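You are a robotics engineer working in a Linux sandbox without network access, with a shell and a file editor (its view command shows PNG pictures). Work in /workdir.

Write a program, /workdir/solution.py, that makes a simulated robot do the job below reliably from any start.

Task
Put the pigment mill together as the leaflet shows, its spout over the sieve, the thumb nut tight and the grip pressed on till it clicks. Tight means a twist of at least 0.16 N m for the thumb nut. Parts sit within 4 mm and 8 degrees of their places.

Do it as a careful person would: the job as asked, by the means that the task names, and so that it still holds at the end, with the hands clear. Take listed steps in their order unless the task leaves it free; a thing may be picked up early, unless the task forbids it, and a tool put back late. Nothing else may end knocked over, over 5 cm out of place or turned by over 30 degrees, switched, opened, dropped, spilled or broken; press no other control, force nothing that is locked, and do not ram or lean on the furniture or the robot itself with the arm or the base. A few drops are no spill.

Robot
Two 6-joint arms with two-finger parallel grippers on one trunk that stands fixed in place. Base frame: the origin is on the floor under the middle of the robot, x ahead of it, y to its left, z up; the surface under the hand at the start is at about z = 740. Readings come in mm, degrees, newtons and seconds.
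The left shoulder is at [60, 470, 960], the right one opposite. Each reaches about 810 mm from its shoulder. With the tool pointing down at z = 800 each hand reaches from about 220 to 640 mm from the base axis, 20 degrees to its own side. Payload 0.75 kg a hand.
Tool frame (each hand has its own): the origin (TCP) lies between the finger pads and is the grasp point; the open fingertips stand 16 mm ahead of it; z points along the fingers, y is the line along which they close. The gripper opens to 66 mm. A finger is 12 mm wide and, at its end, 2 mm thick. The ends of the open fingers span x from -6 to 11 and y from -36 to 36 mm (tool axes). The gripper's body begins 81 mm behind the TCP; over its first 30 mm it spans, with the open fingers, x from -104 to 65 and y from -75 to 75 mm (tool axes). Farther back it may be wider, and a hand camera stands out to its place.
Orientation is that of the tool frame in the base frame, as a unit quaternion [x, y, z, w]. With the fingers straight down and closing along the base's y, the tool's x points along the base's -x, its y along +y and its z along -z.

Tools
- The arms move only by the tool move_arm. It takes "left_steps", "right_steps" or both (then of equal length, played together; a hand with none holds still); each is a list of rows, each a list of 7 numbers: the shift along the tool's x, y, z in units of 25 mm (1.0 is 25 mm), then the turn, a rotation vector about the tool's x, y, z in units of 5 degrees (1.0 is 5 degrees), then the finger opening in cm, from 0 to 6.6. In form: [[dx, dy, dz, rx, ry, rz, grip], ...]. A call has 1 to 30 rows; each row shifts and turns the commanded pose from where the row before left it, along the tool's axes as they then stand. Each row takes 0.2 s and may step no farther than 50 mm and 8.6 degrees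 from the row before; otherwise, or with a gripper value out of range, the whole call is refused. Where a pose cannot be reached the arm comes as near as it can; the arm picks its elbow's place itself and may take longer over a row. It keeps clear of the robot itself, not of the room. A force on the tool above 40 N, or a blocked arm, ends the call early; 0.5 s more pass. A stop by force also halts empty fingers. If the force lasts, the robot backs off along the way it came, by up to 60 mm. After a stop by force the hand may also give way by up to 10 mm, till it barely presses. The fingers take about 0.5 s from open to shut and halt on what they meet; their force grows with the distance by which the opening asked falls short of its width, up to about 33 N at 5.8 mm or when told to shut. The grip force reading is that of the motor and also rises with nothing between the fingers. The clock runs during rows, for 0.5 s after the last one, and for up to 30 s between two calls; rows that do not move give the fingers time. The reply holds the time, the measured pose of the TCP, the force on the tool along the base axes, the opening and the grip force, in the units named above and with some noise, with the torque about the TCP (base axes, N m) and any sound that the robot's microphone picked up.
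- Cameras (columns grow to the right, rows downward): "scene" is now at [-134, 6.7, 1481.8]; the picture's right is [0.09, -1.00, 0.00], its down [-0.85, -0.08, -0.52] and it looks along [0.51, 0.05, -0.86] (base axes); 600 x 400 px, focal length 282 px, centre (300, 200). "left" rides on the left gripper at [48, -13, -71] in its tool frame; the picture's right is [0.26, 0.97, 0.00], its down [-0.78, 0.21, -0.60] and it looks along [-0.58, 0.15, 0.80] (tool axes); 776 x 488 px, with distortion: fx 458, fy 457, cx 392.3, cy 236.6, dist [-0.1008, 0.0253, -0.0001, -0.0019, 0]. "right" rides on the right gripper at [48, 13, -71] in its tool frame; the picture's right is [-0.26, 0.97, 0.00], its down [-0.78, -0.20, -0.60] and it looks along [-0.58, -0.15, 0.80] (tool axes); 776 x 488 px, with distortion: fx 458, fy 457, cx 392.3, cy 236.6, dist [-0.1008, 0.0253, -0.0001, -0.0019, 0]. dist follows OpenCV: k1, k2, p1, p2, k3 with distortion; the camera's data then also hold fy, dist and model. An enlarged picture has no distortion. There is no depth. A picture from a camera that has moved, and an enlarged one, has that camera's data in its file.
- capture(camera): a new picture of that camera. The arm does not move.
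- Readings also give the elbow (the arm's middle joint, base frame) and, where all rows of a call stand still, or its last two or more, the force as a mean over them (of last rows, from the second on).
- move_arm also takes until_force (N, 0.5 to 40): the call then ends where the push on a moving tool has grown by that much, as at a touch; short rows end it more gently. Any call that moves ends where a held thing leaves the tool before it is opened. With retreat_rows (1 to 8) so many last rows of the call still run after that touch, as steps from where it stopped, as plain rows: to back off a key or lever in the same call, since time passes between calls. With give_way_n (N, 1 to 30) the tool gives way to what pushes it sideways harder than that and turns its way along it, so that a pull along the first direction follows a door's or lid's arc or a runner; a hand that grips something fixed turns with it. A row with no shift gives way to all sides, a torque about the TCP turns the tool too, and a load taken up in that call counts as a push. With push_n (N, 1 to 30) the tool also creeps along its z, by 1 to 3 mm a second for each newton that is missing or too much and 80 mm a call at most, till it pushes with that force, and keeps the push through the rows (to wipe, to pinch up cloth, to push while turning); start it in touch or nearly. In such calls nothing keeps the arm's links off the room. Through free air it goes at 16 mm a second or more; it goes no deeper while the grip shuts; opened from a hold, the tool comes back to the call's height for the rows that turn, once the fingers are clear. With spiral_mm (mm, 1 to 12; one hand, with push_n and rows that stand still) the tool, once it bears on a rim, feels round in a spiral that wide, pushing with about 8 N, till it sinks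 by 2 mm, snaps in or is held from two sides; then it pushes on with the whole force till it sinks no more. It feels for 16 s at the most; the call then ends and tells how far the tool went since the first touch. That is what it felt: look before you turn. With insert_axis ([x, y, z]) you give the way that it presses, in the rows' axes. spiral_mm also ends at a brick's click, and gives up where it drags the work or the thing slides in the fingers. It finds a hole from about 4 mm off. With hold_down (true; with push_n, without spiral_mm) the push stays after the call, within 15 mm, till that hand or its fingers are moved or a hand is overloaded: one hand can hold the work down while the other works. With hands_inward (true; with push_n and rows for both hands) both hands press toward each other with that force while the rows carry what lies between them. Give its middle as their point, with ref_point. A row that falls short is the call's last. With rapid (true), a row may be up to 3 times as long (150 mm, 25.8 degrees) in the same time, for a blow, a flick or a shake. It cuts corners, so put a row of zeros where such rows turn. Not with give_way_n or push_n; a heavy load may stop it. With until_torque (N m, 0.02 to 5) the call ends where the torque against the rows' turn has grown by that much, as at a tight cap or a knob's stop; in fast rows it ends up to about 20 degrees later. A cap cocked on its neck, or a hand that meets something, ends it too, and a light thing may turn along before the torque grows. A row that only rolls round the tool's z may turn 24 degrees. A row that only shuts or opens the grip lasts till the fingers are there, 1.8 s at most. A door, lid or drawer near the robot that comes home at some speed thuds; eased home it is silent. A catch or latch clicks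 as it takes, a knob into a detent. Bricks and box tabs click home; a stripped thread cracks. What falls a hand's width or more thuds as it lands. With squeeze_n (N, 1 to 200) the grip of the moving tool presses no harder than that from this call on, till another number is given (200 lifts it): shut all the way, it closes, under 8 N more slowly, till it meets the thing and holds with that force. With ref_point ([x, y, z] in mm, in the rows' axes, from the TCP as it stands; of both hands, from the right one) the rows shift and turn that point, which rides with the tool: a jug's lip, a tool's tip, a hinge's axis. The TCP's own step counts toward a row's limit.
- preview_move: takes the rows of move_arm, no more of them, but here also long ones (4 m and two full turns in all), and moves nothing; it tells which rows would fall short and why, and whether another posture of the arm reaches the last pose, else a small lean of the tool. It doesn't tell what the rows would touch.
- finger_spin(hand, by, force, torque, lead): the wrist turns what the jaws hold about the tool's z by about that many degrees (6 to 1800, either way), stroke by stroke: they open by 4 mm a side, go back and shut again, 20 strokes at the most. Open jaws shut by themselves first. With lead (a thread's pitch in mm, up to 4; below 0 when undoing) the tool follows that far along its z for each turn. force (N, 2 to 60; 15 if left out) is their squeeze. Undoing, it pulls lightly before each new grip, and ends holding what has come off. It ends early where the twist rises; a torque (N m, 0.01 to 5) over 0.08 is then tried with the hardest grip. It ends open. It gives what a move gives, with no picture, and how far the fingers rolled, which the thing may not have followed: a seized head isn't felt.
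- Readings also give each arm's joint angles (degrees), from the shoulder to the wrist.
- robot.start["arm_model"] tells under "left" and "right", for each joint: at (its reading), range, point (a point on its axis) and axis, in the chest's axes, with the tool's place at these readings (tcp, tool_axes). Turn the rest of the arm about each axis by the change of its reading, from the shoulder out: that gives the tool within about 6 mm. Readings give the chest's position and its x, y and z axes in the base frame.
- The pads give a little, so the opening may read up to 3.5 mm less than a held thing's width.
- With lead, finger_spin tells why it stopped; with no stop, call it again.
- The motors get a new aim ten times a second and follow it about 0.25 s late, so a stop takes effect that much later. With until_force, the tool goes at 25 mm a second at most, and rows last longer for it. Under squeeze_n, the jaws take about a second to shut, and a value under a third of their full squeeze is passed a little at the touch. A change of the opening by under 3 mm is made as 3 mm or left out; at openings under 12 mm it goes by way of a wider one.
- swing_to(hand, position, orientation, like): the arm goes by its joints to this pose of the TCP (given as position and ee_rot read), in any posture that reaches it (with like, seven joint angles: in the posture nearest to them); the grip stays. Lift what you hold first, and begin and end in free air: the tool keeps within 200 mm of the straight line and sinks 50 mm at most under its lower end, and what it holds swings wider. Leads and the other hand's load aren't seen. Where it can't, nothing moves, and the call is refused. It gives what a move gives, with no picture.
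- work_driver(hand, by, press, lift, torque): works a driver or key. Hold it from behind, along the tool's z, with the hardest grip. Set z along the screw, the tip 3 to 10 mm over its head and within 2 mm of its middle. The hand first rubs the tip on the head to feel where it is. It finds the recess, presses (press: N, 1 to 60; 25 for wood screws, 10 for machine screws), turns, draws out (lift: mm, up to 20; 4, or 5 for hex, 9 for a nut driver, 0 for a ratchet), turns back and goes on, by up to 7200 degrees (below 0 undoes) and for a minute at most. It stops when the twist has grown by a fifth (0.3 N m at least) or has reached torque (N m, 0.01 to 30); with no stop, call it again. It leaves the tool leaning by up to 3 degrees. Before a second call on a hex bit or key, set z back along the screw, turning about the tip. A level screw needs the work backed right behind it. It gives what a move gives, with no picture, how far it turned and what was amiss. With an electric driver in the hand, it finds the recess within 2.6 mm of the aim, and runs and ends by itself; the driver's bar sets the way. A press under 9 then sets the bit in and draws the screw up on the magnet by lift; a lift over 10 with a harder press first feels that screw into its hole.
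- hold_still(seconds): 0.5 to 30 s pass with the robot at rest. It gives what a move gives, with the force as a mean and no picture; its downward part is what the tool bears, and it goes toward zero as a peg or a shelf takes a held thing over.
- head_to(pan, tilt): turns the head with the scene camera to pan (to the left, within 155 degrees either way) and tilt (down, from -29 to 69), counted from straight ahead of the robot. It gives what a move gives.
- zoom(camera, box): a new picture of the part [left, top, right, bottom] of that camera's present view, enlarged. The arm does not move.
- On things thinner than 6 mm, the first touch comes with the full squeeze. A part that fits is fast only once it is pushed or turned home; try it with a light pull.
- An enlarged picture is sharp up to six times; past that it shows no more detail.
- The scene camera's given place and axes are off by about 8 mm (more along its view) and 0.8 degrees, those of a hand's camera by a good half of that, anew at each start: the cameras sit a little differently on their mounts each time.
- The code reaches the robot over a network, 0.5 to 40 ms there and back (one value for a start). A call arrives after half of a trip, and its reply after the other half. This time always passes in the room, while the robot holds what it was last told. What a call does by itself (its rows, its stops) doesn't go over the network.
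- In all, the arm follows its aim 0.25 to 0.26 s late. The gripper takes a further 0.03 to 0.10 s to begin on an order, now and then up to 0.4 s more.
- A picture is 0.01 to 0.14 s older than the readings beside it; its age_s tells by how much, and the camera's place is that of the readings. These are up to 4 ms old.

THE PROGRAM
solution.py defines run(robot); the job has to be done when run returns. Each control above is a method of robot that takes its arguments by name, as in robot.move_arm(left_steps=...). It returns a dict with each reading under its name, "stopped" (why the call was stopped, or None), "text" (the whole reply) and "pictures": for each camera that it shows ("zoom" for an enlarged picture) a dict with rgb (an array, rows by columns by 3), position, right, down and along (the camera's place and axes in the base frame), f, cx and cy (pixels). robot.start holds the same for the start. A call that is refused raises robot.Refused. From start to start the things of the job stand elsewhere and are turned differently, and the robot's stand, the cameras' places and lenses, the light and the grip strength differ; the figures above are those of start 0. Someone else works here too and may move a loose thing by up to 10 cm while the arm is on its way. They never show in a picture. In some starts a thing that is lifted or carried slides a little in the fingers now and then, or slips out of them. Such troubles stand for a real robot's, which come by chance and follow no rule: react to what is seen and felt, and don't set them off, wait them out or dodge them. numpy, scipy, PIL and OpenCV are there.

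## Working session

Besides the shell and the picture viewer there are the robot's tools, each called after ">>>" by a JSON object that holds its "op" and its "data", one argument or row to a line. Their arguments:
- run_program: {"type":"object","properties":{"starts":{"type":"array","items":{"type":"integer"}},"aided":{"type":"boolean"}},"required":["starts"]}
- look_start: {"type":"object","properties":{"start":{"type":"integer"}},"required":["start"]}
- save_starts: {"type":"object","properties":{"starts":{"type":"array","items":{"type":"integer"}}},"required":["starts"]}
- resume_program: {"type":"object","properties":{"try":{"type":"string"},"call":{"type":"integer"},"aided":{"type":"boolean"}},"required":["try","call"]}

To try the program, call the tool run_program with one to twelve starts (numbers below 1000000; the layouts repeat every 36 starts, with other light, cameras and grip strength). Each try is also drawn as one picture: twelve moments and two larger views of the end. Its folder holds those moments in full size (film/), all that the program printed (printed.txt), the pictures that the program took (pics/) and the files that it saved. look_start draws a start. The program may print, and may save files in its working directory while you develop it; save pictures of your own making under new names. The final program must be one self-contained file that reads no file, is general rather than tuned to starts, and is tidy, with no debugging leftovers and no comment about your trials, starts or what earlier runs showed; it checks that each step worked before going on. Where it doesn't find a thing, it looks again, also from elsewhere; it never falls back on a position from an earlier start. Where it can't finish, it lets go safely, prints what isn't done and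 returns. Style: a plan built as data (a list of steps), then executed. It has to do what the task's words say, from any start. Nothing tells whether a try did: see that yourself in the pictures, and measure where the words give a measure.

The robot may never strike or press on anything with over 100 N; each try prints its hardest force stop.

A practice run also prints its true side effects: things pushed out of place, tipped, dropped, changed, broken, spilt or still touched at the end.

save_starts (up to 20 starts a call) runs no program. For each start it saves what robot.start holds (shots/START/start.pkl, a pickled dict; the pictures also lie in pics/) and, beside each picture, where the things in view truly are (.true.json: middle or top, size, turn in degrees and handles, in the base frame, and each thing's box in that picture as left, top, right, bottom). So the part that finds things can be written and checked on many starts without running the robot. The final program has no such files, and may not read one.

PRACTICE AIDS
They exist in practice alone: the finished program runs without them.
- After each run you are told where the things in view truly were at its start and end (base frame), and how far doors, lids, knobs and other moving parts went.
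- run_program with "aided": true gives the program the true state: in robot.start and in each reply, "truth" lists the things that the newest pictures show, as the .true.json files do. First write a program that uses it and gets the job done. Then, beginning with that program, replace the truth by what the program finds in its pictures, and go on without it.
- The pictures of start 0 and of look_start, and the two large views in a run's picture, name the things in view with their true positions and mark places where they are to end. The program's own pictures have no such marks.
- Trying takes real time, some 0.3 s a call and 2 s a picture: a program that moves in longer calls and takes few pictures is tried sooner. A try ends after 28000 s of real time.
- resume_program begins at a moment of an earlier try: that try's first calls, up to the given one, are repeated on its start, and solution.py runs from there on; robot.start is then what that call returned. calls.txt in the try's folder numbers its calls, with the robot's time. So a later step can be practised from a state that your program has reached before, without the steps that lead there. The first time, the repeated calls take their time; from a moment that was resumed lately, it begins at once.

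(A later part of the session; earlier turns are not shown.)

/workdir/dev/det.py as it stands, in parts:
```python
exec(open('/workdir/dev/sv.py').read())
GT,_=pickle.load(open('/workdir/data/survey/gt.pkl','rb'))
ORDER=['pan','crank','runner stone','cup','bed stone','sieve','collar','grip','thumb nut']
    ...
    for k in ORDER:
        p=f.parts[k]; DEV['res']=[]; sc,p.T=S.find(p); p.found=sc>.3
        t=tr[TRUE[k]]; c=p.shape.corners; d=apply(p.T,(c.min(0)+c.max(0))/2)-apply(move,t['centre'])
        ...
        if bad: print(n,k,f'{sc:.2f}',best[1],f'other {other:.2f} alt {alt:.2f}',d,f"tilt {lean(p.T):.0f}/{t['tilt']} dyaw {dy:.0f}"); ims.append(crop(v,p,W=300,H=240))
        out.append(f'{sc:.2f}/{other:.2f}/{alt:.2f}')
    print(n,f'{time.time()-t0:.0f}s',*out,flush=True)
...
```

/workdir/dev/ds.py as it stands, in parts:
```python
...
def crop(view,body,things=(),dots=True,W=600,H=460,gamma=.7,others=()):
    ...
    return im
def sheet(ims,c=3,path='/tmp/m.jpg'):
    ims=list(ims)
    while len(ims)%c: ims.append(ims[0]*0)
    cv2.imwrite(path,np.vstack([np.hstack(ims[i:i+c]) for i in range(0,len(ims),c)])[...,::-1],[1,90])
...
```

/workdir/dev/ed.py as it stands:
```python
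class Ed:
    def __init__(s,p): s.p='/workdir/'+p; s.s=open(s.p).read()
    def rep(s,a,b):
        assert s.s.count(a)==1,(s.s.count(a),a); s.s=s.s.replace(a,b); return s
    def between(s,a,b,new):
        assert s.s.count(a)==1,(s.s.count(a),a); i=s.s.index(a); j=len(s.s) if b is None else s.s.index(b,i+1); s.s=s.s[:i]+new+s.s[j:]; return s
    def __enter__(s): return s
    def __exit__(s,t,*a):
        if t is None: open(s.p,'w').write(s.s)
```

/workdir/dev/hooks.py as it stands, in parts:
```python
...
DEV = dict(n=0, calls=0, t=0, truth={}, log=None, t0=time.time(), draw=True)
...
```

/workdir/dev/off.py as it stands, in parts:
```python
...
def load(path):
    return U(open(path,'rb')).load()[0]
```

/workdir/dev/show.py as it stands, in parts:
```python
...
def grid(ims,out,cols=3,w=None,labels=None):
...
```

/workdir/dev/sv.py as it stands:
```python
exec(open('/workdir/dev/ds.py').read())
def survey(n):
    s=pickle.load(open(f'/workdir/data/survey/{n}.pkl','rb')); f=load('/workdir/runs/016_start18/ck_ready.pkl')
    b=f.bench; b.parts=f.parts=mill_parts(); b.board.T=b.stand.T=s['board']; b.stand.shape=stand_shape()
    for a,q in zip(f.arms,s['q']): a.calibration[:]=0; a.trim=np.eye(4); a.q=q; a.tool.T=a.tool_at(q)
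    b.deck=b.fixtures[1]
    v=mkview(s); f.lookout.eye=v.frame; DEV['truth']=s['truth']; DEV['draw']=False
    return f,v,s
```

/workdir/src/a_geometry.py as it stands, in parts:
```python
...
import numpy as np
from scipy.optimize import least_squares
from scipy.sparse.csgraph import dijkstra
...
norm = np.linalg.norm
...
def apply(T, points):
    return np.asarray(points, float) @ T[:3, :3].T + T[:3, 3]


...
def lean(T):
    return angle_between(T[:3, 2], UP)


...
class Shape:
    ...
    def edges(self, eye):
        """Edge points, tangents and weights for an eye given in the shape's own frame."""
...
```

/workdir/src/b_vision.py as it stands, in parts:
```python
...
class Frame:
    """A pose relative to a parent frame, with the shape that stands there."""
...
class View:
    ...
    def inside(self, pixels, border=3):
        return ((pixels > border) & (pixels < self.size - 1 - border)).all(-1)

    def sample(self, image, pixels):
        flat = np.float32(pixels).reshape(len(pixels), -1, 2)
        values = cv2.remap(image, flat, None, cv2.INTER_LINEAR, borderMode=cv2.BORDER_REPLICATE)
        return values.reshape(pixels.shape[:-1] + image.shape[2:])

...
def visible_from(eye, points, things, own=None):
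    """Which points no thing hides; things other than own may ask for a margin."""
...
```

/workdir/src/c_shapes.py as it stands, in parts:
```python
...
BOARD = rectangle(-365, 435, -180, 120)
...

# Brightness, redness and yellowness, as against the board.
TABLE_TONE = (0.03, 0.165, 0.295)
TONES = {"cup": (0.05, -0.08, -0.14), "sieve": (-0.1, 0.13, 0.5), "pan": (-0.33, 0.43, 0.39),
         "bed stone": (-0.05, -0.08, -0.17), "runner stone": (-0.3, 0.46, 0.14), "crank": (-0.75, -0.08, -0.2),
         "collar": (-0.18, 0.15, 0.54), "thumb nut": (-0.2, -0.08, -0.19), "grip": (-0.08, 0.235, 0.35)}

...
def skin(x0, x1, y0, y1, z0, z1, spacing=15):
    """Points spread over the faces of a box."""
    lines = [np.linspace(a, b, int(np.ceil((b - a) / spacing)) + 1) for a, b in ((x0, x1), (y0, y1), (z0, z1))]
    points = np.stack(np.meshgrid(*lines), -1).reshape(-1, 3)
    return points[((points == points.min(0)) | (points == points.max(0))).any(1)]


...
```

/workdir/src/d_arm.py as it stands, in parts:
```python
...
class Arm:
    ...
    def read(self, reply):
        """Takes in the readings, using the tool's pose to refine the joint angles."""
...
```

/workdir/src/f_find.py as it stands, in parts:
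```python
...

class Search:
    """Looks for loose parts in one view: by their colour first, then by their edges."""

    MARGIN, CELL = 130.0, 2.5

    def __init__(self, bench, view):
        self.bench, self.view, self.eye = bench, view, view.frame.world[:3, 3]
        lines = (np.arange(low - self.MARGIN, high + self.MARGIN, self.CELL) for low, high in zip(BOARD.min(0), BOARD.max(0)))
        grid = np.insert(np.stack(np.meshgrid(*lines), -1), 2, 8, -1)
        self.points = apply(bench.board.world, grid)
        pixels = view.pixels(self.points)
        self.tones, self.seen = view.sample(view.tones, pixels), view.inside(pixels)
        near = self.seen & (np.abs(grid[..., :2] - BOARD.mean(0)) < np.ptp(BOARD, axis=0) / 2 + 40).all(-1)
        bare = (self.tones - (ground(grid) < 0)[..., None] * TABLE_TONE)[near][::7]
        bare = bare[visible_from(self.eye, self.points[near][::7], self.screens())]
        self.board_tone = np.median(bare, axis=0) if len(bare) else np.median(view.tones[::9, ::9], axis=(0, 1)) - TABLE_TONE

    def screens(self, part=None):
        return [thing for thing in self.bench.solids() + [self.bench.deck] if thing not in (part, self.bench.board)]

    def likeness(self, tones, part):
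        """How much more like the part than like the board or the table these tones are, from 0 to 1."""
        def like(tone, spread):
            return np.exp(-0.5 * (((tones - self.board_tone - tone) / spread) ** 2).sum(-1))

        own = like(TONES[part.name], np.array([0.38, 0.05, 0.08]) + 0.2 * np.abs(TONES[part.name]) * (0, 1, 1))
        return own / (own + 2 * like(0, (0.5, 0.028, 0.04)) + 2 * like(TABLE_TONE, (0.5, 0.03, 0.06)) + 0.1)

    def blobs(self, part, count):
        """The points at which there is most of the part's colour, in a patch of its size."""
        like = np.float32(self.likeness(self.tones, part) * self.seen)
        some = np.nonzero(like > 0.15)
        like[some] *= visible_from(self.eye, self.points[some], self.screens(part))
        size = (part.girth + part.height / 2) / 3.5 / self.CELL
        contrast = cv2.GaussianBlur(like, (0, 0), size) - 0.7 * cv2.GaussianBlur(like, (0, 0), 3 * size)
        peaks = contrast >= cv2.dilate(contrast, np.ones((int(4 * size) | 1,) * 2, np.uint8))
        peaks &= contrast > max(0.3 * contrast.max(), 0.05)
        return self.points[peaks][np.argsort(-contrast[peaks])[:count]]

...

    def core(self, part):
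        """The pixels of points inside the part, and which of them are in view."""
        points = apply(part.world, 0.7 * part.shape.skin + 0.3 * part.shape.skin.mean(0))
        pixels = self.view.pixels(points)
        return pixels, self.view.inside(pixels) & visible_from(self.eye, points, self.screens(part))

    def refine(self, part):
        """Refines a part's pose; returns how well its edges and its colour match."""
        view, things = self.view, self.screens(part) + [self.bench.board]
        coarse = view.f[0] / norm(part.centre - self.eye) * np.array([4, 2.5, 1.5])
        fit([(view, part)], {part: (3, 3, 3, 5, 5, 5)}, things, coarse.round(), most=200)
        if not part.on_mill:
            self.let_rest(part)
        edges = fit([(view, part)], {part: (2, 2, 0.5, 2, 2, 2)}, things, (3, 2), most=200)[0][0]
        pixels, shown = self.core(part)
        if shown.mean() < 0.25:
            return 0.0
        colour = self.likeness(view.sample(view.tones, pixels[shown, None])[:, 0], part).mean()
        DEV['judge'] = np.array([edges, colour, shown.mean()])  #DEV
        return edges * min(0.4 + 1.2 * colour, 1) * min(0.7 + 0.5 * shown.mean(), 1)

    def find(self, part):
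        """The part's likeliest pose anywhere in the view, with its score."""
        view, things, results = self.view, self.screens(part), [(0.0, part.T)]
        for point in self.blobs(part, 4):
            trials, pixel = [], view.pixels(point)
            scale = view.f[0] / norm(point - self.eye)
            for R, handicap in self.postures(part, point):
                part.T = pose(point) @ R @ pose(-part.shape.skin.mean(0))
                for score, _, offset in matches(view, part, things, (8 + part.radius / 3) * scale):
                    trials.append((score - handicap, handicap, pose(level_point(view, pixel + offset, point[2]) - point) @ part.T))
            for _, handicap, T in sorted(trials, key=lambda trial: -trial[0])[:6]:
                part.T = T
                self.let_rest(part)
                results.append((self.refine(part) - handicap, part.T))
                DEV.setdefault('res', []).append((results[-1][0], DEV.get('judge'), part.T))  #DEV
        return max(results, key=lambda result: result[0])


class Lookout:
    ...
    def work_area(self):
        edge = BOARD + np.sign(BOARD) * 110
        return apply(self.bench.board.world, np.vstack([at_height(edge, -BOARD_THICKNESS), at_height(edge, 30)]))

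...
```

```bash
cd /workdir; cat > /tmp/d.py <<'E'
exec(open('/workdir/dev/sv.py').read())
GT,_=pickle.load(open('/workdir/data/survey/gt.pkl','rb'))
ims=[]
for n,k in ((38,'cup'),(38,'bed stone'),(38,'sieve'),(39,'collar'),(39,'grip'),(45,'sieve'),(48,'thumb nut'),(53,'thumb nut'),(43,'cup')):
    f,v,s=survey(n); S=Search(f.bench,v); p=f.parts[k]; p.T=GT[n][k]
    print(n,k,p.centre,'gt score',S.refine(p),DEV.get('judge'),S.core(p)[1].mean(),p.centre, S.board_tone); ims.append(crop(v,p,W=300,H=240))
    print(S.blobs(p,4)); DEV['res']=[]; S.find(p)
    for r in sorted(DEV['res'],key=lambda r:-r[0])[:4]: print('   ',round(r[0],2),r[1],r[2][:3,3],lean(r[2]).round())
sheet(ims,5)
E
python3 /tmp/d.py
```

```text
38 cup [ 378.43 -153.84  767.43] gt score 0.8682613084228554 [0.87 0.74 1.  ] 1.0 [ 377.79 -153.61  768.34] [4.89 0.07 0.19]
[[ 396.45 -158.86  760.  ]
 [ 728.98  181.12  760.  ]
 [ 681.45 -186.38  760.  ]
 [ 403.99  341.14  760.  ]]
    0.87 [0.87 0.75 1.  ] [ 377.6  -153.5   751.49] 1.0
    0.76 [0.8  0.59 1.  ] [ 697.62 -180.34  764.88] 87.0
    0.59 [0.66 0.75 1.  ] [ 377.94 -153.69  785.38] 179.0
    0.59 [0.63 0.75 1.  ] [ 354.86 -145.32  781.36] 100.0
38 bed stone [405.47 346.18 767.24] gt score 0.7772842388049452 [0.78 0.75 1.  ] 1.0 [405.36 346.14 767.35] [4.89 0.07 0.19]
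[[ 396.45 -158.86  760.  ]
 [ 403.99  343.64  760.  ]
 [ 731.48  181.12  760.  ]
 [ 681.45 -183.88  760.  ]]
    0.78 [0.78 0.76 1.  ] [405.48 346.14 751.52] 0.0
    0.78 [0.78 0.75 1.  ] [405.5  346.19 751.5 ] 0.0
    0.78 [0.78 0.75 1.  ] [405.61 346.28 751.33] 0.0
    0.72 [0.79 0.69 1.  ] [404.79 345.8  783.25] 180.0
38 sieve [331.82 -81.48 757.37] gt score 0.4083758394723149 [0.91 0.04 1.  ] 1.0 [330.98 -81.12 759.12] [4.89 0.07 0.19]
[[ 411.48  248.64  760.  ]
 [ 704.    543.62  760.  ]
 [ 451.45 -143.86  760.  ]
 [ 651.47  101.12  760.  ]]
    0.27 [0.34 0.41 1.  ] [ 429.11 -147.16  778.2 ] 91.0
    0.26 [0.35 0.4  1.  ] [ 435.18 -126.77  777.57] 89.0
    0.26 [0.32 0.43 1.  ] [ 430.51 -150.18  776.91] 82.0
    0.25 [0.33 0.39 1.  ] [ 430.2  -126.78  777.75] 89.0
39 collar [431.72 517.75 758.3 ] gt score 0.8576952051790242 [0.86 0.87 1.  ] 1.0 [431.51 517.51 758.6 ] [4.95 0.14 0.24]
[[ 425.97  512.09  760.  ]
 [ 307.78 -168.67  760.  ]
 [ 652.41  681.03  760.  ]
 [ 696.13  488.8   760.  ]]
    0.86 [0.86 0.87 1.  ] [431.44 517.51 751.56] 1.0
    0.78 [0.85 0.87 1.  ] [431.58 517.6  765.57] 179.0
    0.54 [0.58 0.65 1.  ] [439.17 524.67 769.49] 94.0
    0.53 [0.57 0.65 1.  ] [439.1  524.89 769.38] 94.0
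39 grip [ 312.09 -167.91  763.43] gt score 0.8281967768549513 [0.83 0.68 1.  ] 1.0 [ 311.57 -167.76  764.26] [4.95 0.14 0.24]
[[721.74  -3.55 760.  ]
 [430.94 517.12 760.  ]
 [531.1  492.76 760.  ]
 [503.44 517.58 760.  ]]
    0.38 [0.48 0.33 1.  ] [714.42  18.38 754.89] 92.0
    0.32 [0.33 0.57 1.  ] [430.45 524.64 761.  ] 61.0
    0.3 [0.3  0.73 1.  ] [548.85 470.28 763.69] 87.0
    0.29 [0.35 0.36 1.  ] [420.03 529.68 764.09] 89.0
45 sieve [312.15 -81.85 760.48] gt score 0.67180016048447 [0.89 0.3  1.  ] 1.0 [311.57 -81.75 761.41] [4.98 0.13 0.23]
[[ 575.02  323.22  760.  ]
 [ 435.6  -133.7   760.  ]
 [ 666.55  685.33  760.  ]
 [ 713.15  472.64  760.  ]]
    0.22 [0.26 0.53 1.  ] [578.6  323.07 778.1 ] 92.0
    0.22 [0.26 0.64 1.  ] [554.97 309.76 776.57] 80.0
    0.21 [0.23 0.47 1.  ] [558.94 328.78 756.21] 14.0
    0.19 [0.19 0.54 1.  ] [717.63 476.95 739.49] 0.0
48 thumb nut [ 279.26 -381.18  754.09] gt score 0.6317220242001708 [0.63 0.59 1.  ] 1.0 [ 278.28 -380.28  755.87] [4.84 0.07 0.19]
[[ 553.12 -306.94  760.  ]
 [ 391.26 -383.31  760.  ]
 [ 643.54  238.84  760.  ]
 [ 369.85  379.04  760.  ]]
    0.47 [0.47 0.7  1.  ] [ 536.65 -300.54  762.15] 4.0
    0.38 [0.42 0.82 1.  ] [ 542.26 -301.99  777.61] 88.0
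    0.36 [0.4  0.82 1.  ] [ 541.52 -303.03  777.91] 89.0
    0.34 [0.34 0.69 1.  ] [643.48 246.38 741.37] 10.0
53 thumb nut [ 332.08 -182.29  750.4 ] gt score 0.6071639568158371 [0.77 0.32 1.  ] 1.0 [ 331.86 -182.33  750.86] [4.85 0.06 0.18]
[[ 602.19 -369.55  760.  ]
 [ 477.13 -357.69  760.  ]
 [ 699.21  215.95  760.  ]
 [ 601.7  -272.05  760.  ]]
    0.47 [0.47 0.72 1.  ] [ 585.76 -360.07  761.73] 3.0
    0.4 [0.44 0.74 1.  ] [704.79 222.27 755.51] 84.0
    0.38 [0.42 0.82 1.  ] [ 589.35 -362.23  778.95] 93.0
    0.38 [0.44 0.47 1.  ] [ 602.71 -366.23  780.16] 97.0
43 cup [ 659.05 -229.93  763.51] gt score 0.7658175486624141 [0.77 0.89 1.  ] 1.0 [ 658.02 -229.65  764.45] [4.94 0.1  0.25]
[[ 672.38 -233.19  760.  ]
 [ 555.94  238.35  760.  ]
 [ 718.31  254.71  760.  ]
 [ 686.4  -115.57  760.  ]]
    0.76 [0.8  0.58 1.  ] [ 701.7  -107.51  765.17] 88.0
    0.75 [0.76 0.89 1.  ] [ 651.58 -229.66  748.94] 22.0
    0.75 [0.76 0.89 1.  ] [ 651.6  -229.66  748.94] 22.0
    0.72 [0.76 0.59 1.  ] [ 701.68 -107.49  765.2 ] 88.0
```

```bash
cd /workdir; cat > /tmp/d.py <<'E'
exec(open('/workdir/dev/sv.py').read())
GT,C=pickle.load(open('/workdir/data/survey/gt.pkl','rb'))
ims=[]
for n,k in ((38,'sieve'),(39,'grip'),(45,'sieve'),(48,'thumb nut'),(53,'thumb nut'),(52,'grip')):
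    f,v,s=survey(n); S=Search(f.bench,v); p=f.parts[k]; p.T=GT[n][k]
    ims.append(crop(v,p,W=300,H=240,dots=False,gamma=1))
    l=S.likeness(S.tones,p)[::-1]; ims.append(cv2.resize(np.repeat((l*255).astype(np.uint8)[...,None],3,2),(600,240)))
    c=C[k][n-36]; print(n,k,np.percentile(c,[10,30,50,70,90],axis=0).T)
cv2.imwrite('/tmp/m.jpg',np.vstack([np.hstack(ims[i:i+4]) for i in range(0,12,4)])[...,::-1])
E
python3 /tmp/d.py
```

```text
38 sieve [[-0.41 -0.1   0.01  0.09  0.42]
 [-0.02 -0.01 -0.    0.01  0.05]
 [ 0.08  0.09  0.11  0.25  0.4 ]]
39 grip [[-0.34 -0.09 -0.02  0.04  0.11]
 [ 0.18  0.21  0.22  0.24  0.26]
 [ 0.25  0.31  0.35  0.38  0.4 ]]
45 sieve [[-0.45 -0.29 -0.08  0.08  0.2 ]
 [-0.01  0.    0.03  0.1   0.32]
 [ 0.09  0.13  0.22  0.5   0.81]]
48 thumb nut [[-0.42 -0.33 -0.29 -0.25  0.14]
 [-0.11 -0.05  0.11  0.17  0.18]
 [-0.24 -0.11  0.18  0.33  0.35]]
53 thumb nut [[-0.44  0.63  0.66  0.69  0.71]
 [-0.13 -0.12 -0.12 -0.11  0.01]
 [-0.26 -0.25 -0.25 -0.23 -0.09]]
52 grip [[-0.36 -0.08  0.05  0.16  0.24]
 [ 0.16  0.18  0.2   0.22  0.24]
 [ 0.26  0.31  0.34  0.36  0.38]]
```

View /tmp/m.jpg

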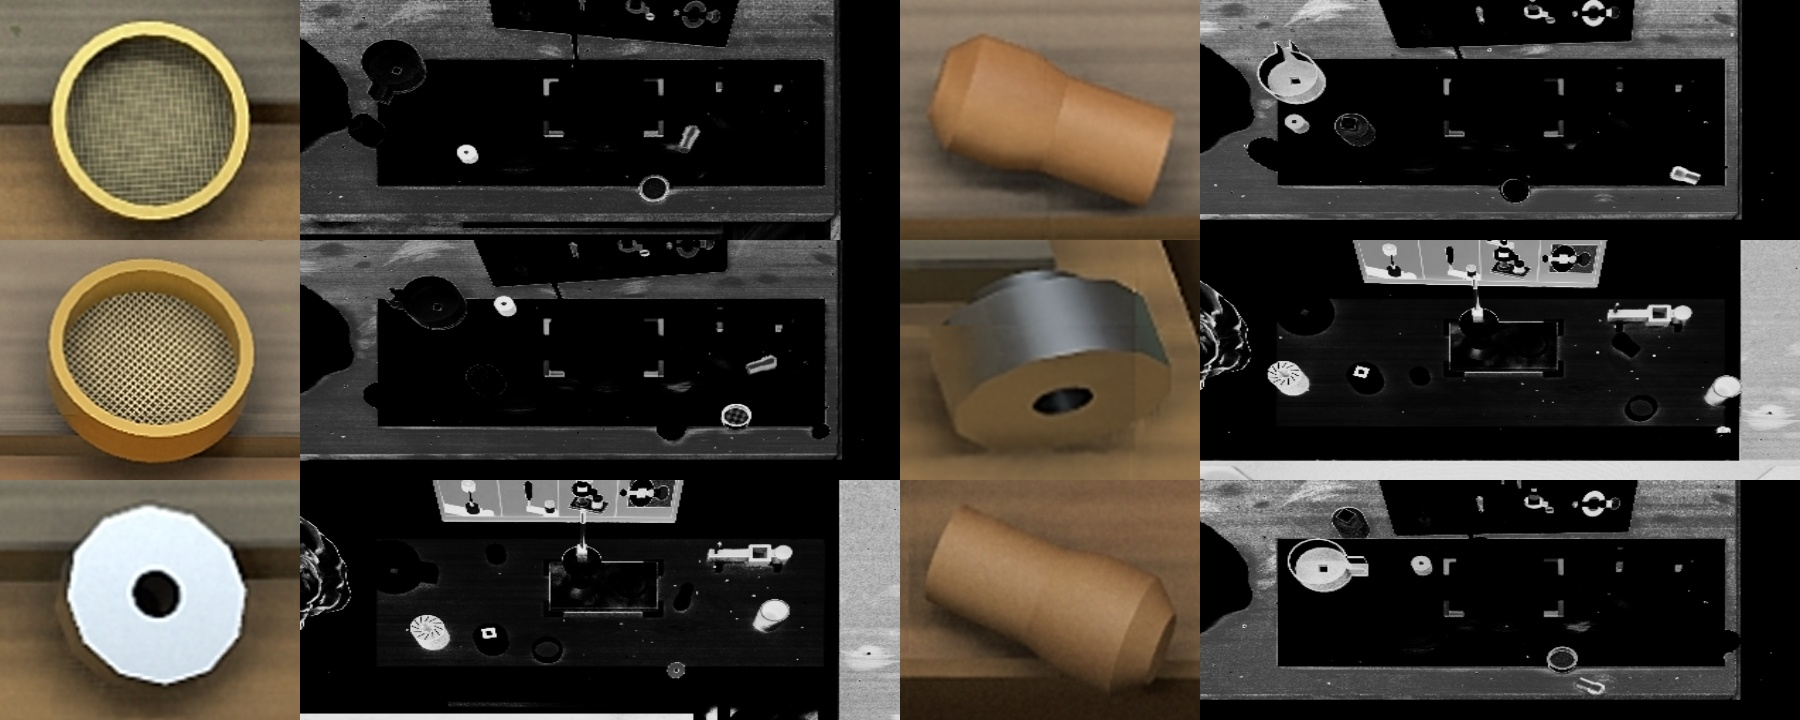

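```bash
cd /workdir; python3 - <<'E'
exec(open('/workdir/dev/ed.py').read())
with Ed('src/a_geometry.py') as e:
    e.rep('from scipy.optimize','from scipy.ndimage import median_filter\nfrom scipy.optimize')
with Ed('src/c_shapes.py') as e:
    e.between('# Brightness, redness','\n\n\ndef box','''# Brightness, redness and yellowness, as against the board. Shiny parts mirror other colours, too.
TABLE_TONE = (0.03, 0.165, 0.295)
TONES = {"cup": (0.05, -0.08, -0.14), "sieve": (-0.1, 0.11, 0.47), "pan": (-0.33, 0.43, 0.39),
         "bed stone": (-0.05, -0.08, -0.17), "runner stone": (-0.3, 0.46, 0.14), "crank": (-0.75, -0.08, -0.2),
         "collar": (-0.18, 0.15, 0.54), "thumb nut": (0.0, -0.08, -0.19), "grip": (-0.08, 0.225, 0.345)}
SHINY = ("sieve", "thumb nut")''')
with Ed('src/f_find.py') as e:
    e.rep('''    """Looks for loose parts in one view: by their colour first, then by their edges."""

    MARGIN, CELL = 130.0, 2.5
''','''    """Looks for loose parts in one view: for patches that stand out from the wood, then for the parts' edges there."""

    CELL = 2.5
''')
    e.rep('''np.arange(low - self.MARGIN, high + self.MARGIN, self.CELL)''','''np.arange(low - SURROUNDS, high + SURROUNDS, self.CELL)''')
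    e.rep('''class Search:''','''SURROUNDS = 135.0


class Search:''')
    e.rep('''        near = self.seen & (np.abs(grid[..., :2] - BOARD.mean(0)) < np.ptp(BOARD, axis=0) / 2 + 40).all(-1)
''','''        beyond = (np.abs(grid[..., :2] - BOARD.mean(0)) - np.ptp(BOARD, axis=0) / 2).max(-1)
        grain = median_filter(self.tones[:, ::4], size=(1, 19, 1)).repeat(4, 1)[:, :grid.shape[1]]
        oddness = (((self.tones - grain) / (0.2, 0.04, 0.06)) ** 2).sum(-1)
        self.oddness = self.seen * oddness / (1 + oddness) * np.interp(beyond, (40, 90), (1, 0.6))
        near = self.seen & (beyond < 40)
''')
    e.rep('''np.array([0.38, 0.05, 0.08]) + 0.2 * np.abs(TONES[part.name]) * (0, 1, 1))''','''(0.55 if part.name in SHINY else 0.38, 0.045, 0.07) + np.abs(TONES[part.name]) * (0, 0.12, 0.15))''')
    e.rep('''        """The points at which there is most of the part's colour, in a patch of its size."""
        like = np.float32(self.likeness(self.tones, part) * self.seen)
        some = np.nonzero(like > 0.15)
''','''        """The points at which a patch of the part's size stands out most, the more so if it has its colour."""
        like = np.float32(self.oddness * (self.likeness(self.tones, part) + (0.6 if part.name in SHINY else 0.15)))
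        some = np.nonzero(like > 0.05)
''')
    e.rep('''        peaks &= contrast > max(0.3 * contrast.max(), 0.05)
''','''        peaks &= contrast > 0.04
''')
    e.between('    def core(self, part):','    def refine(','''    def shown(self, part, points):
        """The tones at those of the points that are in view."""
        pixels = self.view.pixels(points)
        keep = self.view.inside(pixels) & visible_from(self.eye, points, self.screens(part))
        return self.view.sample(self.view.tones, pixels[:, None])[keep, 0]

    def share_in_view(self, part):
        return len(self.shown(part, apply(part.world, part.shape.skin))) / len(part.shape.skin)

''')
    e.between('''        pixels, shown = self.core(part)''','    def find(','''        skin = apply(part.T, part.shape.skin)
        middle, rim = skin.mean(0), skin[ConvexHull(view.pixels(skin), qhull_options="QJ").vertices]
        inner, outer = self.shown(part, middle + 0.8 * (skin - middle)), self.shown(part, middle + 1.35 * (rim - middle))
        if len(inner) < 0.25 * len(skin) or not len(outer):
            return 0.0
        colour = self.likeness(inner, part).mean() - max(self.likeness(outer, part).mean() - 0.3, 0)
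        DEV['judge'] = np.array([edges, colour, len(inner) / len(skin)])  #DEV
        return edges * min((0.8 if part.name in SHINY else 0.4) + 1.2 * colour, 1) * min(0.7 + 0.5 * len(inner) / len(skin), 1)

''')
    e.rep('''        for point in self.blobs(part, 4):
''','''        for point in self.blobs(part, 8):
            if max(score for score, _ in results) > 0.72 and not DEV.get('all'): break  #DEV
''')
    e.rep('''np.sign(BOARD) * 110''','''np.sign(BOARD) * SURROUNDS''')
with Ed('dev/det.py') as e:
    e.rep("p.found=sc>.3","p.found=sc>.5")
    e.rep("ims=[]\n","ims=[]; DEV['all']=True\n")
    e.rep("out.append(f'{sc:.2f}/{other:.2f}/{alt:.2f}')","p.found=False; T=p.T; bl=S.blobs(p,12); rank=np.argmin(norm(bl-apply(GT[n][k],p.middle),axis=1)); p.found=sc>.5; out.append(f'{sc:.2f}/{other:.2f}/{alt:.2f}#{rank}')")
E
export OMP_NUM_THREADS=1 OPENBLAS_NUM_THREADS=1; python3 dev/det.py a $(seq 36 45) > /tmp/a.txt 2>&1 & python3 dev/det.py b $(seq 46 55) > /tmp/b.txt 2>&1; wait; cat /tmp/a.txt /tmp/b.txt
```

```text
36 cup 0.76 [0.77 0.85 1.  ] other 0.71 alt 0.45 [ 0.2  -0.27  0.63] tilt 22/22 dyaw 0
36 25s 0.84/0.14/0.64#2 0.71/0.41/0.50#3 0.88/0.24/0.68#0 0.76/0.71/0.45#0 0.82/0.67/0.77#0 0.89/0.42/0.47#1 0.87/0.39/0.79#0 0.72/0.42/0.48#0 0.63/0.44/0.41#1
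37 cup 0.86 [0.86 0.72 1.  ] other 0.75 alt 0.74 [-0.16 -0.2  -0.14] tilt 1/0 dyaw 0
37 bed stone 0.78 [0.78 0.78 1.  ] other 0.65 alt 0.73 [ 1.16  0.5  -0.44] tilt 0/0 dyaw 0
37 22s 0.85/0.12/0.65#0 0.68/0.34/0.49#3 0.85/0.24/0.63#0 0.86/0.75/0.74#0 0.78/0.65/0.73#0 0.90/0.37/0.49#1 0.77/0.27/0.70#0 0.80/0.34/0.54#0 0.70/0.43/0.41#0
38 crank 0.39 [0.41 0.49 1.  ] other 0.39 alt 0.26 [-10.08  35.84   3.82] tilt 42/0 dyaw 166
38 cup 0.87 [0.87 0.68 1.  ] other 0.73 alt 0.59 [ 0.35 -0.25 -0.66] tilt 1/0 dyaw 0
38 bed stone 0.77 [0.77 0.73 1.  ] other 0.68 alt 0.73 [ 0.93  0.54 -0.75] tilt 0/0 dyaw -1
38 22s 0.80/0.18/0.00#0 0.39/0.39/0.26#1 0.79/0.23/0.00#0 0.87/0.73/0.59#0 0.77/0.68/0.73#0 0.82/0.45/0.46#1 0.87/0.34/0.78#0 0.76/0.34/0.44#0 0.69/0.52/0.52#1
39 crank 0.42 [0.48 0.39 1.  ] other 0.36 alt 0.17 [  8.42 -35.3   -9.11] tilt 1/0 dyaw 180
39 24s 0.85/0.16/0.61#1 0.42/0.36/0.17#2 0.86/0.26/0.65#0 0.87/0.71/0.65#0 0.81/0.61/0.76#0 0.73/0.43/0.48#7 0.86/0.23/0.78#0 0.84/0.35/0.44#0 0.71/0.52/0.40#1
40 cup 0.86 [0.86 0.7  1.  ] other 0.74 alt 0.60 [ 0.48 -0.76 -0.82] tilt 1/0 dyaw 0
40 bed stone 0.81 [0.81 0.77 1.  ] other 0.66 alt 0.75 [ 1.08  0.19 -0.52] tilt 0/0 dyaw 1
40 thumb nut 0.61 [0.61 0.51 1.  ] other 0.58 alt 0.37 [-0.05 -0.14  0.56] tilt 1/0 dyaw 0
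40 27s 0.70/0.13/0.00#0 0.73/0.41/0.53#4 0.87/0.21/0.66#0 0.86/0.74/0.60#2 0.81/0.66/0.75#0 0.90/0.46/0.64#1 0.87/0.28/0.80#0 0.54/0.37/0.43#1 0.61/0.58/0.37#1
41 cup 0.84 [0.84 0.61 1.  ] other 0.73 alt 0.64 [ 0.45 -0.22 -0.92] tilt 1/0 dyaw 0
41 bed stone 0.77 [0.77 0.74 1.  ] other 0.65 alt 0.71 [ 1.12  0.65 -0.87] tilt 0/0 dyaw -0
41 thumb nut 0.58 [0.58 0.62 1.  ] other 0.51 alt 0.39 [-0.38 -0.05  0.59] tilt 2/0 dyaw 0
41 30s 0.79/0.15/0.00#0 0.67/0.38/0.46#5 0.76/0.19/0.00#0 0.84/0.73/0.64#0 0.77/0.65/0.71#0 0.87/0.42/0.61#1 0.81/0.39/0.75#0 0.80/0.43/0.35#0 0.58/0.51/0.39#0
42 cup 0.82 [0.83 0.65 1.  ] other 0.72 alt 0.59 [-0.32 -0.67 -1.  ] tilt 0/0 dyaw 0
42 thumb nut 0.59 [0.59 0.6  1.  ] other 0.51 alt 0.40 [-0.56 -0.4   0.12] tilt 1/0 dyaw 0
42 24s 0.84/0.13/0.58#0 0.71/0.31/0.49#4 0.85/0.22/0.62#0 0.82/0.72/0.59#3 0.82/0.62/0.00#0 0.68/0.44/0.31#1 0.83/0.41/0.76#0 0.82/0.34/0.53#0 0.59/0.51/0.40#0
43 cup 0.75 [0.76 0.85 1.  ] other 0.75 alt 0.55 [-0.62 -0.78  0.72] tilt 22/22 dyaw 0
43 bed stone 0.81 [0.81 0.77 1.  ] other 0.68 alt 0.75 [ 1.47  0.45 -0.97] tilt 0/0 dyaw 1
43 22s 0.84/0.15/0.00#1 0.71/0.36/0.51#5 0.88/0.26/0.65#0 0.75/0.75/0.55#0 0.81/0.68/0.75#0 0.89/0.43/0.53#1 0.88/0.33/0.80#0 0.77/0.40/0.35#1 0.68/0.52/0.55#0
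44 cup 0.84 [0.84 0.74 1.  ] other 0.74 alt 0.72 [-0.52 -0.07 -0.45] tilt 0/0 dyaw 0
44 bed stone 0.76 [0.76 0.75 1.  ] other 0.66 alt 0.70 [ 0.68  0.7  -0.92] tilt 0/0 dyaw -0
44 24s 0.80/0.12/0.00#0 0.69/0.32/0.50#2 0.87/0.21/0.62#0 0.84/0.74/0.72#0 0.76/0.66/0.70#0 0.85/0.35/0.55#1 0.83/0.32/0.77#0 0.73/0.38/0.37#0 0.72/0.47/0.53#1
45 crank 0.40 [0.47 0.38 1.  ] other 0.38 alt 0.13 [  8.23 -35.56  -9.21] tilt 2/0 dyaw 180
45 cup 0.82 [0.83 0.72 1.  ] other 0.70 alt 0.44 [-1.68 -0.31 -1.39] tilt 21/25 dyaw 0
45 thumb nut 0.70 [0.71 0.26 1.  ] other 0.68 alt 0.49 [271.04 114.15  12.75] tilt 47/43 dyaw 0
45 26s 0.85/0.18/0.68#0 0.40/0.38/0.13#1 0.88/0.22/0.63#0 0.82/0.70/0.44#0 0.81/0.56/0.71#1 0.89/0.43/0.62#2 0.86/0.23/0.79#0 0.78/0.24/0.38#0 0.70/0.68/0.49#1
46 bed stone 0.77 [0.77 0.72 1.  ] other 0.66 alt 0.71 [ 0.86  0.63 -0.85] tilt 0/0 dyaw -1
46 31s 0.86/0.14/0.51#2 0.73/0.39/0.51#3 0.87/0.24/0.67#0 0.85/0.60/0.74#0 0.77/0.66/0.71#0 0.80/0.47/0.47#2 0.81/0.33/0.32#0 0.81/0.38/0.37#0 0.66/0.50/0.36#2
47 cup 0.86 [0.86 0.72 1.  ] other 0.72 alt 0.64 [ 0.34 -0.57 -0.31] tilt 0/0 dyaw 0
47 thumb nut 0.60 [0.6  0.71 1.  ] other 0.49 alt 0.38 [ 0.23 -0.13 -0.02] tilt 1/0 dyaw 0
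47 24s 0.80/0.13/0.00#0 0.71/0.39/0.50#3 0.89/0.23/0.65#0 0.86/0.72/0.64#2 0.81/0.57/0.75#0 0.91/0.46/0.62#2 0.88/0.29/0.79#0 0.79/0.33/0.61#0 0.60/0.49/0.38#0
48 bed stone 0.79 [0.79 0.77 1.  ] other 0.64 alt 0.72 [ 0.13  1.02 -0.72] tilt 1/0 dyaw 0
48 thumb nut 0.59 [0.63 0.55 1.  ] other 0.51 alt 0.38 [-1.78 -0.16  0.63] tilt 91/90 dyaw 0
48 28s 0.87/0.12/0.00#0 0.74/0.35/0.52#2 0.90/0.21/0.64#0 0.86/0.69/0.71#3 0.79/0.64/0.72#0 0.91/0.49/0.64#1 0.87/0.27/0.81#0 0.77/0.32/0.40#0 0.59/0.51/0.38#1
49 bed stone 0.80 [0.8  0.74 1.  ] other 0.66 alt 0.74 [ 0.65  0.84 -0.74] tilt 0/0 dyaw -0
49 25s 0.87/0.38/0.76#0 0.75/0.40/0.53#2 0.89/0.26/0.65#0 0.89/0.73/0.71#0 0.80/0.66/0.74#0 0.91/0.46/0.61#1 0.88/0.28/0.80#0 0.76/0.31/0.40#0 0.61/0.38/0.38#1
50 cup 0.84 [0.84 0.77 1.  ] other 0.74 alt 0.71 [-0.12 -0.62 -0.6 ] tilt 0/0 dyaw 0
50 28s 0.84/0.11/0.63#1 0.76/0.36/0.51#5 0.88/0.23/0.62#0 0.84/0.74/0.71#0 0.76/0.60/0.70#0 0.91/0.45/0.58#1 0.79/0.24/0.43#0 0.80/0.34/0.38#0 0.75/0.53/0.43#0
51 crank 0.43 [0.49 0.4  1.  ] other 0.41 alt 0.29 [  9.09 -37.36  -9.74] tilt 1/0 dyaw 180
51 cup 0.86 [0.86 0.77 1.  ] other 0.74 alt 0.74 [ 0.04 -0.51 -0.55] tilt 0/0 dyaw 0
51 bed stone 0.77 [0.77 0.77 1.  ] other 0.65 alt 0.71 [ 0.6   0.58 -0.89] tilt 0/0 dyaw 0
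51 thumb nut 0.59 [0.59 0.74 1.  ] other 0.50 alt 0.34 [-0.64  0.13  0.45] tilt 2/0 dyaw 0
51 34s 0.83/0.15/0.57#0 0.43/0.41/0.29#2 0.84/0.23/0.65#0 0.86/0.74/0.74#0 0.77/0.65/0.71#0 0.89/0.41/0.61#1 0.84/0.26/0.79#0 0.73/0.39/0.43#0 0.59/0.50/0.34#0
52 crank 0.40 [0.46 0.39 1.  ] other 0.36 alt 0.16 [  8.48 -36.77  -9.44] tilt 2/0 dyaw 180
52 cup 0.82 [0.82 0.7  1.  ] other 0.71 alt 0.60 [-0.71 -0.54 -0.45] tilt 0/0 dyaw 0
52 bed stone 0.75 [0.75 0.78 1.  ] other 0.63 alt 0.69 [ 0.05  0.42 -0.47] tilt 0/0 dyaw -0
52 grip 0.48 [0.53 0.42 0.96] other 0.35 alt 0.17 [416.32 386.73   0.17] tilt 84/86 dyaw 0
52 thumb nut 0.69 [0.72 0.84 0.51] other 0.58 alt 0.47 [ 0.87  0.1  -0.01] tilt 0/0 dyaw 0
52 30s 0.84/0.19/0.62#1 0.40/0.36/0.16#1 0.83/0.24/0.61#0 0.82/0.71/0.60#3 0.75/0.63/0.69#0 0.88/0.50/0.57#1 0.83/0.32/0.76#0 0.48/0.35/0.17#10 0.69/0.58/0.47#0
53 cup 0.85 [0.85 0.77 1.  ] other 0.73 alt 0.73 [-0.44 -0.18 -0.33] tilt 1/0 dyaw 0
53 bed stone 0.78 [0.78 0.72 1.  ] other 0.66 alt 0.72 [ 0.87  0.57 -0.67] tilt 0/0 dyaw -0
53 thumb nut 0.81 [0.82 0.71 1.  ] other 0.46 alt 0.45 [ 0.27 -1.53  0.78] tilt 33/22 dyaw 0
53 27s 0.85/0.12/0.64#0 0.73/0.37/0.50#2 0.89/0.23/0.66#0 0.85/0.73/0.73#0 0.78/0.66/0.72#0 0.91/0.46/0.43#1 0.86/0.31/0.79#0 0.80/0.35/0.45#0 0.81/0.46/0.45#1
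54 cup 0.86 [0.86 0.72 1.  ] other 0.73 alt 0.72 [-0.45 -0.45 -0.7 ] tilt 0/0 dyaw 0
54 bed stone 0.79 [0.79 0.69 1.  ] other 0.65 alt 0.75 [ 0.79  0.8  -0.55] tilt 0/0 dyaw -1
54 26s 0.83/0.13/0.00#0 0.69/0.34/0.48#4 0.86/0.20/0.62#0 0.86/0.73/0.72#0 0.79/0.65/0.75#0 0.90/0.37/0.63#1 0.84/0.27/0.78#0 0.82/0.27/0.38#0 0.74/0.36/0.44#0
55 thumb nut 0.85 [0.86 0.74 1.  ] other 0.49 alt 0.44 [ 0.5  -0.55  0.35] tilt 32/19 dyaw 0
55 24s 0.87/0.14/0.71#0 0.73/0.41/0.51#2 0.87/0.21/0.67#0 0.87/0.72/0.72#0 0.78/0.62/0.76#0 0.88/0.43/0.64#1 0.79/0.34/0.27#0 0.81/0.32/0.49#0 0.85/0.49/0.44#0
```

```bash
cd /workdir; python3 - <<'E'
exec(open('/workdir/dev/ed.py').read())
with Ed('src/f_find.py') as e:
    e.rep('size=(1, 19, 1)','size=(1, 31, 1)')
    e.rep('''np.float32(self.oddness * (self.likeness(self.tones, part) + (0.6 if part.name in SHINY else 0.15)))''','''np.float32(self.likeness(self.tones, part) * (0.5 * self.seen + self.oddness) + self.oddness * (0.7 if part.name in SHINY else 0.1))''')
    e.rep('(8 + part.radius / 3) * scale','(5 + part.radius * 0.55) * scale')
with Ed('dev/det.py') as e:
    e.rep("ims.append(crop(v,p,W=300,H=240))","ims.append(crop(v,p,W=300,H=240)); o=max([r for r in DEV['res'] if norm(r[2][:3,3]-p.T[:3,3])>60],key=lambda r:r[0]); ims.append(crop(v,Frame(o[2],shape=p.shape),W=300,H=240)); print('    other',o[1],o[2][:3,3],lean(o[2]).round())")
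E
export OMP_NUM_THREADS=1 OPENBLAS_NUM_THREADS=1; python3 dev/det.py a 38 43 45 > /tmp/a.txt 2>&1 & python3 dev/det.py b 40 52 51 > /tmp/b.txt 2>&1; wait; cat /tmp/a.txt /tmp/b.txt; python3 -c "
import cv2,numpy as np
cv2.imwrite('/tmp/m.jpg',np.vstack([cv2.imread('/tmp/ma.jpg'),cv2.imread('/tmp/mb.jpg')]))"
```

```text
38 cup 0.87 [0.87 0.68 1.  ] other 0.76 alt 0.59 [ 0.35 -0.25 -0.66] tilt 1/0 dyaw 0
    other [0.8  0.58 1.  ] [ 697.81 -180.39  764.7 ] 87.0
38 bed stone 0.77 [0.77 0.73 1.  ] other 0.71 alt 0.73 [ 0.93  0.54 -0.75] tilt 0/0 dyaw -1
    other [0.75 0.67 1.  ] [ 710.22 -185.48  768.95] 87.0
38 26s 0.79/0.18/0.00#0 0.68/0.31/0.49#1 0.79/0.23/0.00#0 0.87/0.76/0.59#0 0.77/0.71/0.73#0 0.82/0.45/0.45#1 0.87/0.34/0.78#0 0.76/0.39/0.44#0 0.69/0.50/0.52#1
43 cup 0.75 [0.76 0.85 1.  ] other 0.62 alt 0.55 [-0.62 -0.78  0.72] tilt 22/22 dyaw 0
    other [0.75 0.4  1.  ] [717.9    2.79 765.76] 91.0
43 bed stone 0.81 [0.81 0.77 1.  ] other 0.67 alt 0.75 [ 1.47  0.45 -0.97] tilt 0/0 dyaw 1
    other [0.71 0.77 1.  ] [741.11 249.98 768.32] 81.0
43 24s 0.84/0.18/0.00#0 0.71/0.31/0.51#2 0.88/0.27/0.65#0 0.75/0.62/0.55#0 0.81/0.67/0.75#0 0.90/0.44/0.51#1 0.88/0.33/0.80#0 0.77/0.40/0.35#2 0.68/0.48/0.55#0
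45 cup 0.82 [0.83 0.72 1.  ] other 0.74 alt 0.44 [-1.68 -0.31 -1.39] tilt 21/25 dyaw 0
    other [0.78 0.57 1.  ] [685.81 -33.69 764.9 ] 86.0
45 29s 0.84/0.20/0.70#0 0.76/0.37/0.50#0 0.88/0.21/0.63#0 0.82/0.74/0.44#0 0.81/0.58/0.71#1 0.90/0.43/0.60#2 0.86/0.27/0.79#0 0.78/0.30/0.38#0 0.68/0.44/0.43#2
40 bed stone 0.81 [0.81 0.77 1.  ] other 0.66 alt 0.75 [ 1.25  0.24 -0.71] tilt 0/0 dyaw 1
    other [0.71 0.49 0.97] [657.09  53.59 768.72] 89.0
40 thumb nut 0.61 [0.61 0.51 1.  ] other 0.58 alt 0.37 [-0.05 -0.14  0.56] tilt 1/0 dyaw 0
    other [0.59 0.33 1.  ] [624.99 210.72 746.88] 44.0
40 25s 0.70/0.13/0.00#0 0.73/0.42/0.53#0 0.87/0.21/0.66#0 0.86/0.71/0.65#2 0.81/0.66/0.75#0 0.90/0.45/0.64#1 0.87/0.28/0.80#0 0.54/0.37/0.00#1 0.61/0.58/0.37#0
52 cup 0.82 [0.82 0.7  1.  ] other 0.71 alt 0.69 [-0.72 -0.54 -0.44] tilt 0/0 dyaw 0
    other [0.75 0.83 1.  ] [634.11 218.02 765.18] 83.0
52 bed stone 0.75 [0.75 0.78 1.  ] other 0.63 alt 0.69 [ 0.05  0.42 -0.47] tilt 0/0 dyaw -0
    other [0.67 0.52 1.  ] [646.19  70.86 769.41] 91.0
52 grip 0.48 [0.53 0.41 0.96] other 0.32 alt 0.17 [415.96 386.61   0.45] tilt 84/86 dyaw 0
    other [0.47 0.23 1.  ] [665.22 -82.59 750.47] 84.0
52 thumb nut 0.69 [0.72 0.84 0.51] other 0.58 alt 0.47 [ 0.87  0.1  -0.01] tilt 0/0 dyaw 0
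    other [0.59 0.39 1.  ] [624.05 229.03 747.82] 45.0
52 29s 0.85/0.19/0.61#0 0.70/0.32/0.49#1 0.83/0.21/0.61#0 0.82/0.71/0.69#2 0.75/0.63/0.69#0 0.88/0.43/0.57#2 0.83/0.32/0.76#0 0.48/0.32/0.17#8 0.69/0.58/0.47#0
51 cup 0.88 [0.88 0.77 1.  ] other 0.74 alt 0.73 [ 0.32 -0.67 -0.94] tilt 0/0 dyaw 0
    other [0.78 0.81 1.  ] [652.41 192.76 765.03] 86.0
51 bed stone 0.77 [0.77 0.77 1.  ] other 0.65 alt 0.71 [ 0.6   0.58 -0.89] tilt 0/0 dyaw 0
    other [0.69 0.74 1.  ] [664.7  198.01 768.68] 86.0
51 thumb nut 0.59 [0.59 0.74 1.  ] other 0.54 alt 0.34 [-0.64  0.13  0.45] tilt 2/0 dyaw 0
    other [0.55 0.26 1.  ] [622.89 198.91 747.94] 45.0
51 33s 0.83/0.15/0.59#0 0.73/0.38/0.50#0 0.84/0.20/0.65#0 0.88/0.74/0.73#0 0.77/0.65/0.71#0 0.89/0.44/0.59#1 0.84/0.26/0.79#0 0.73/0.34/0.43#0 0.59/0.54/0.34#0
```

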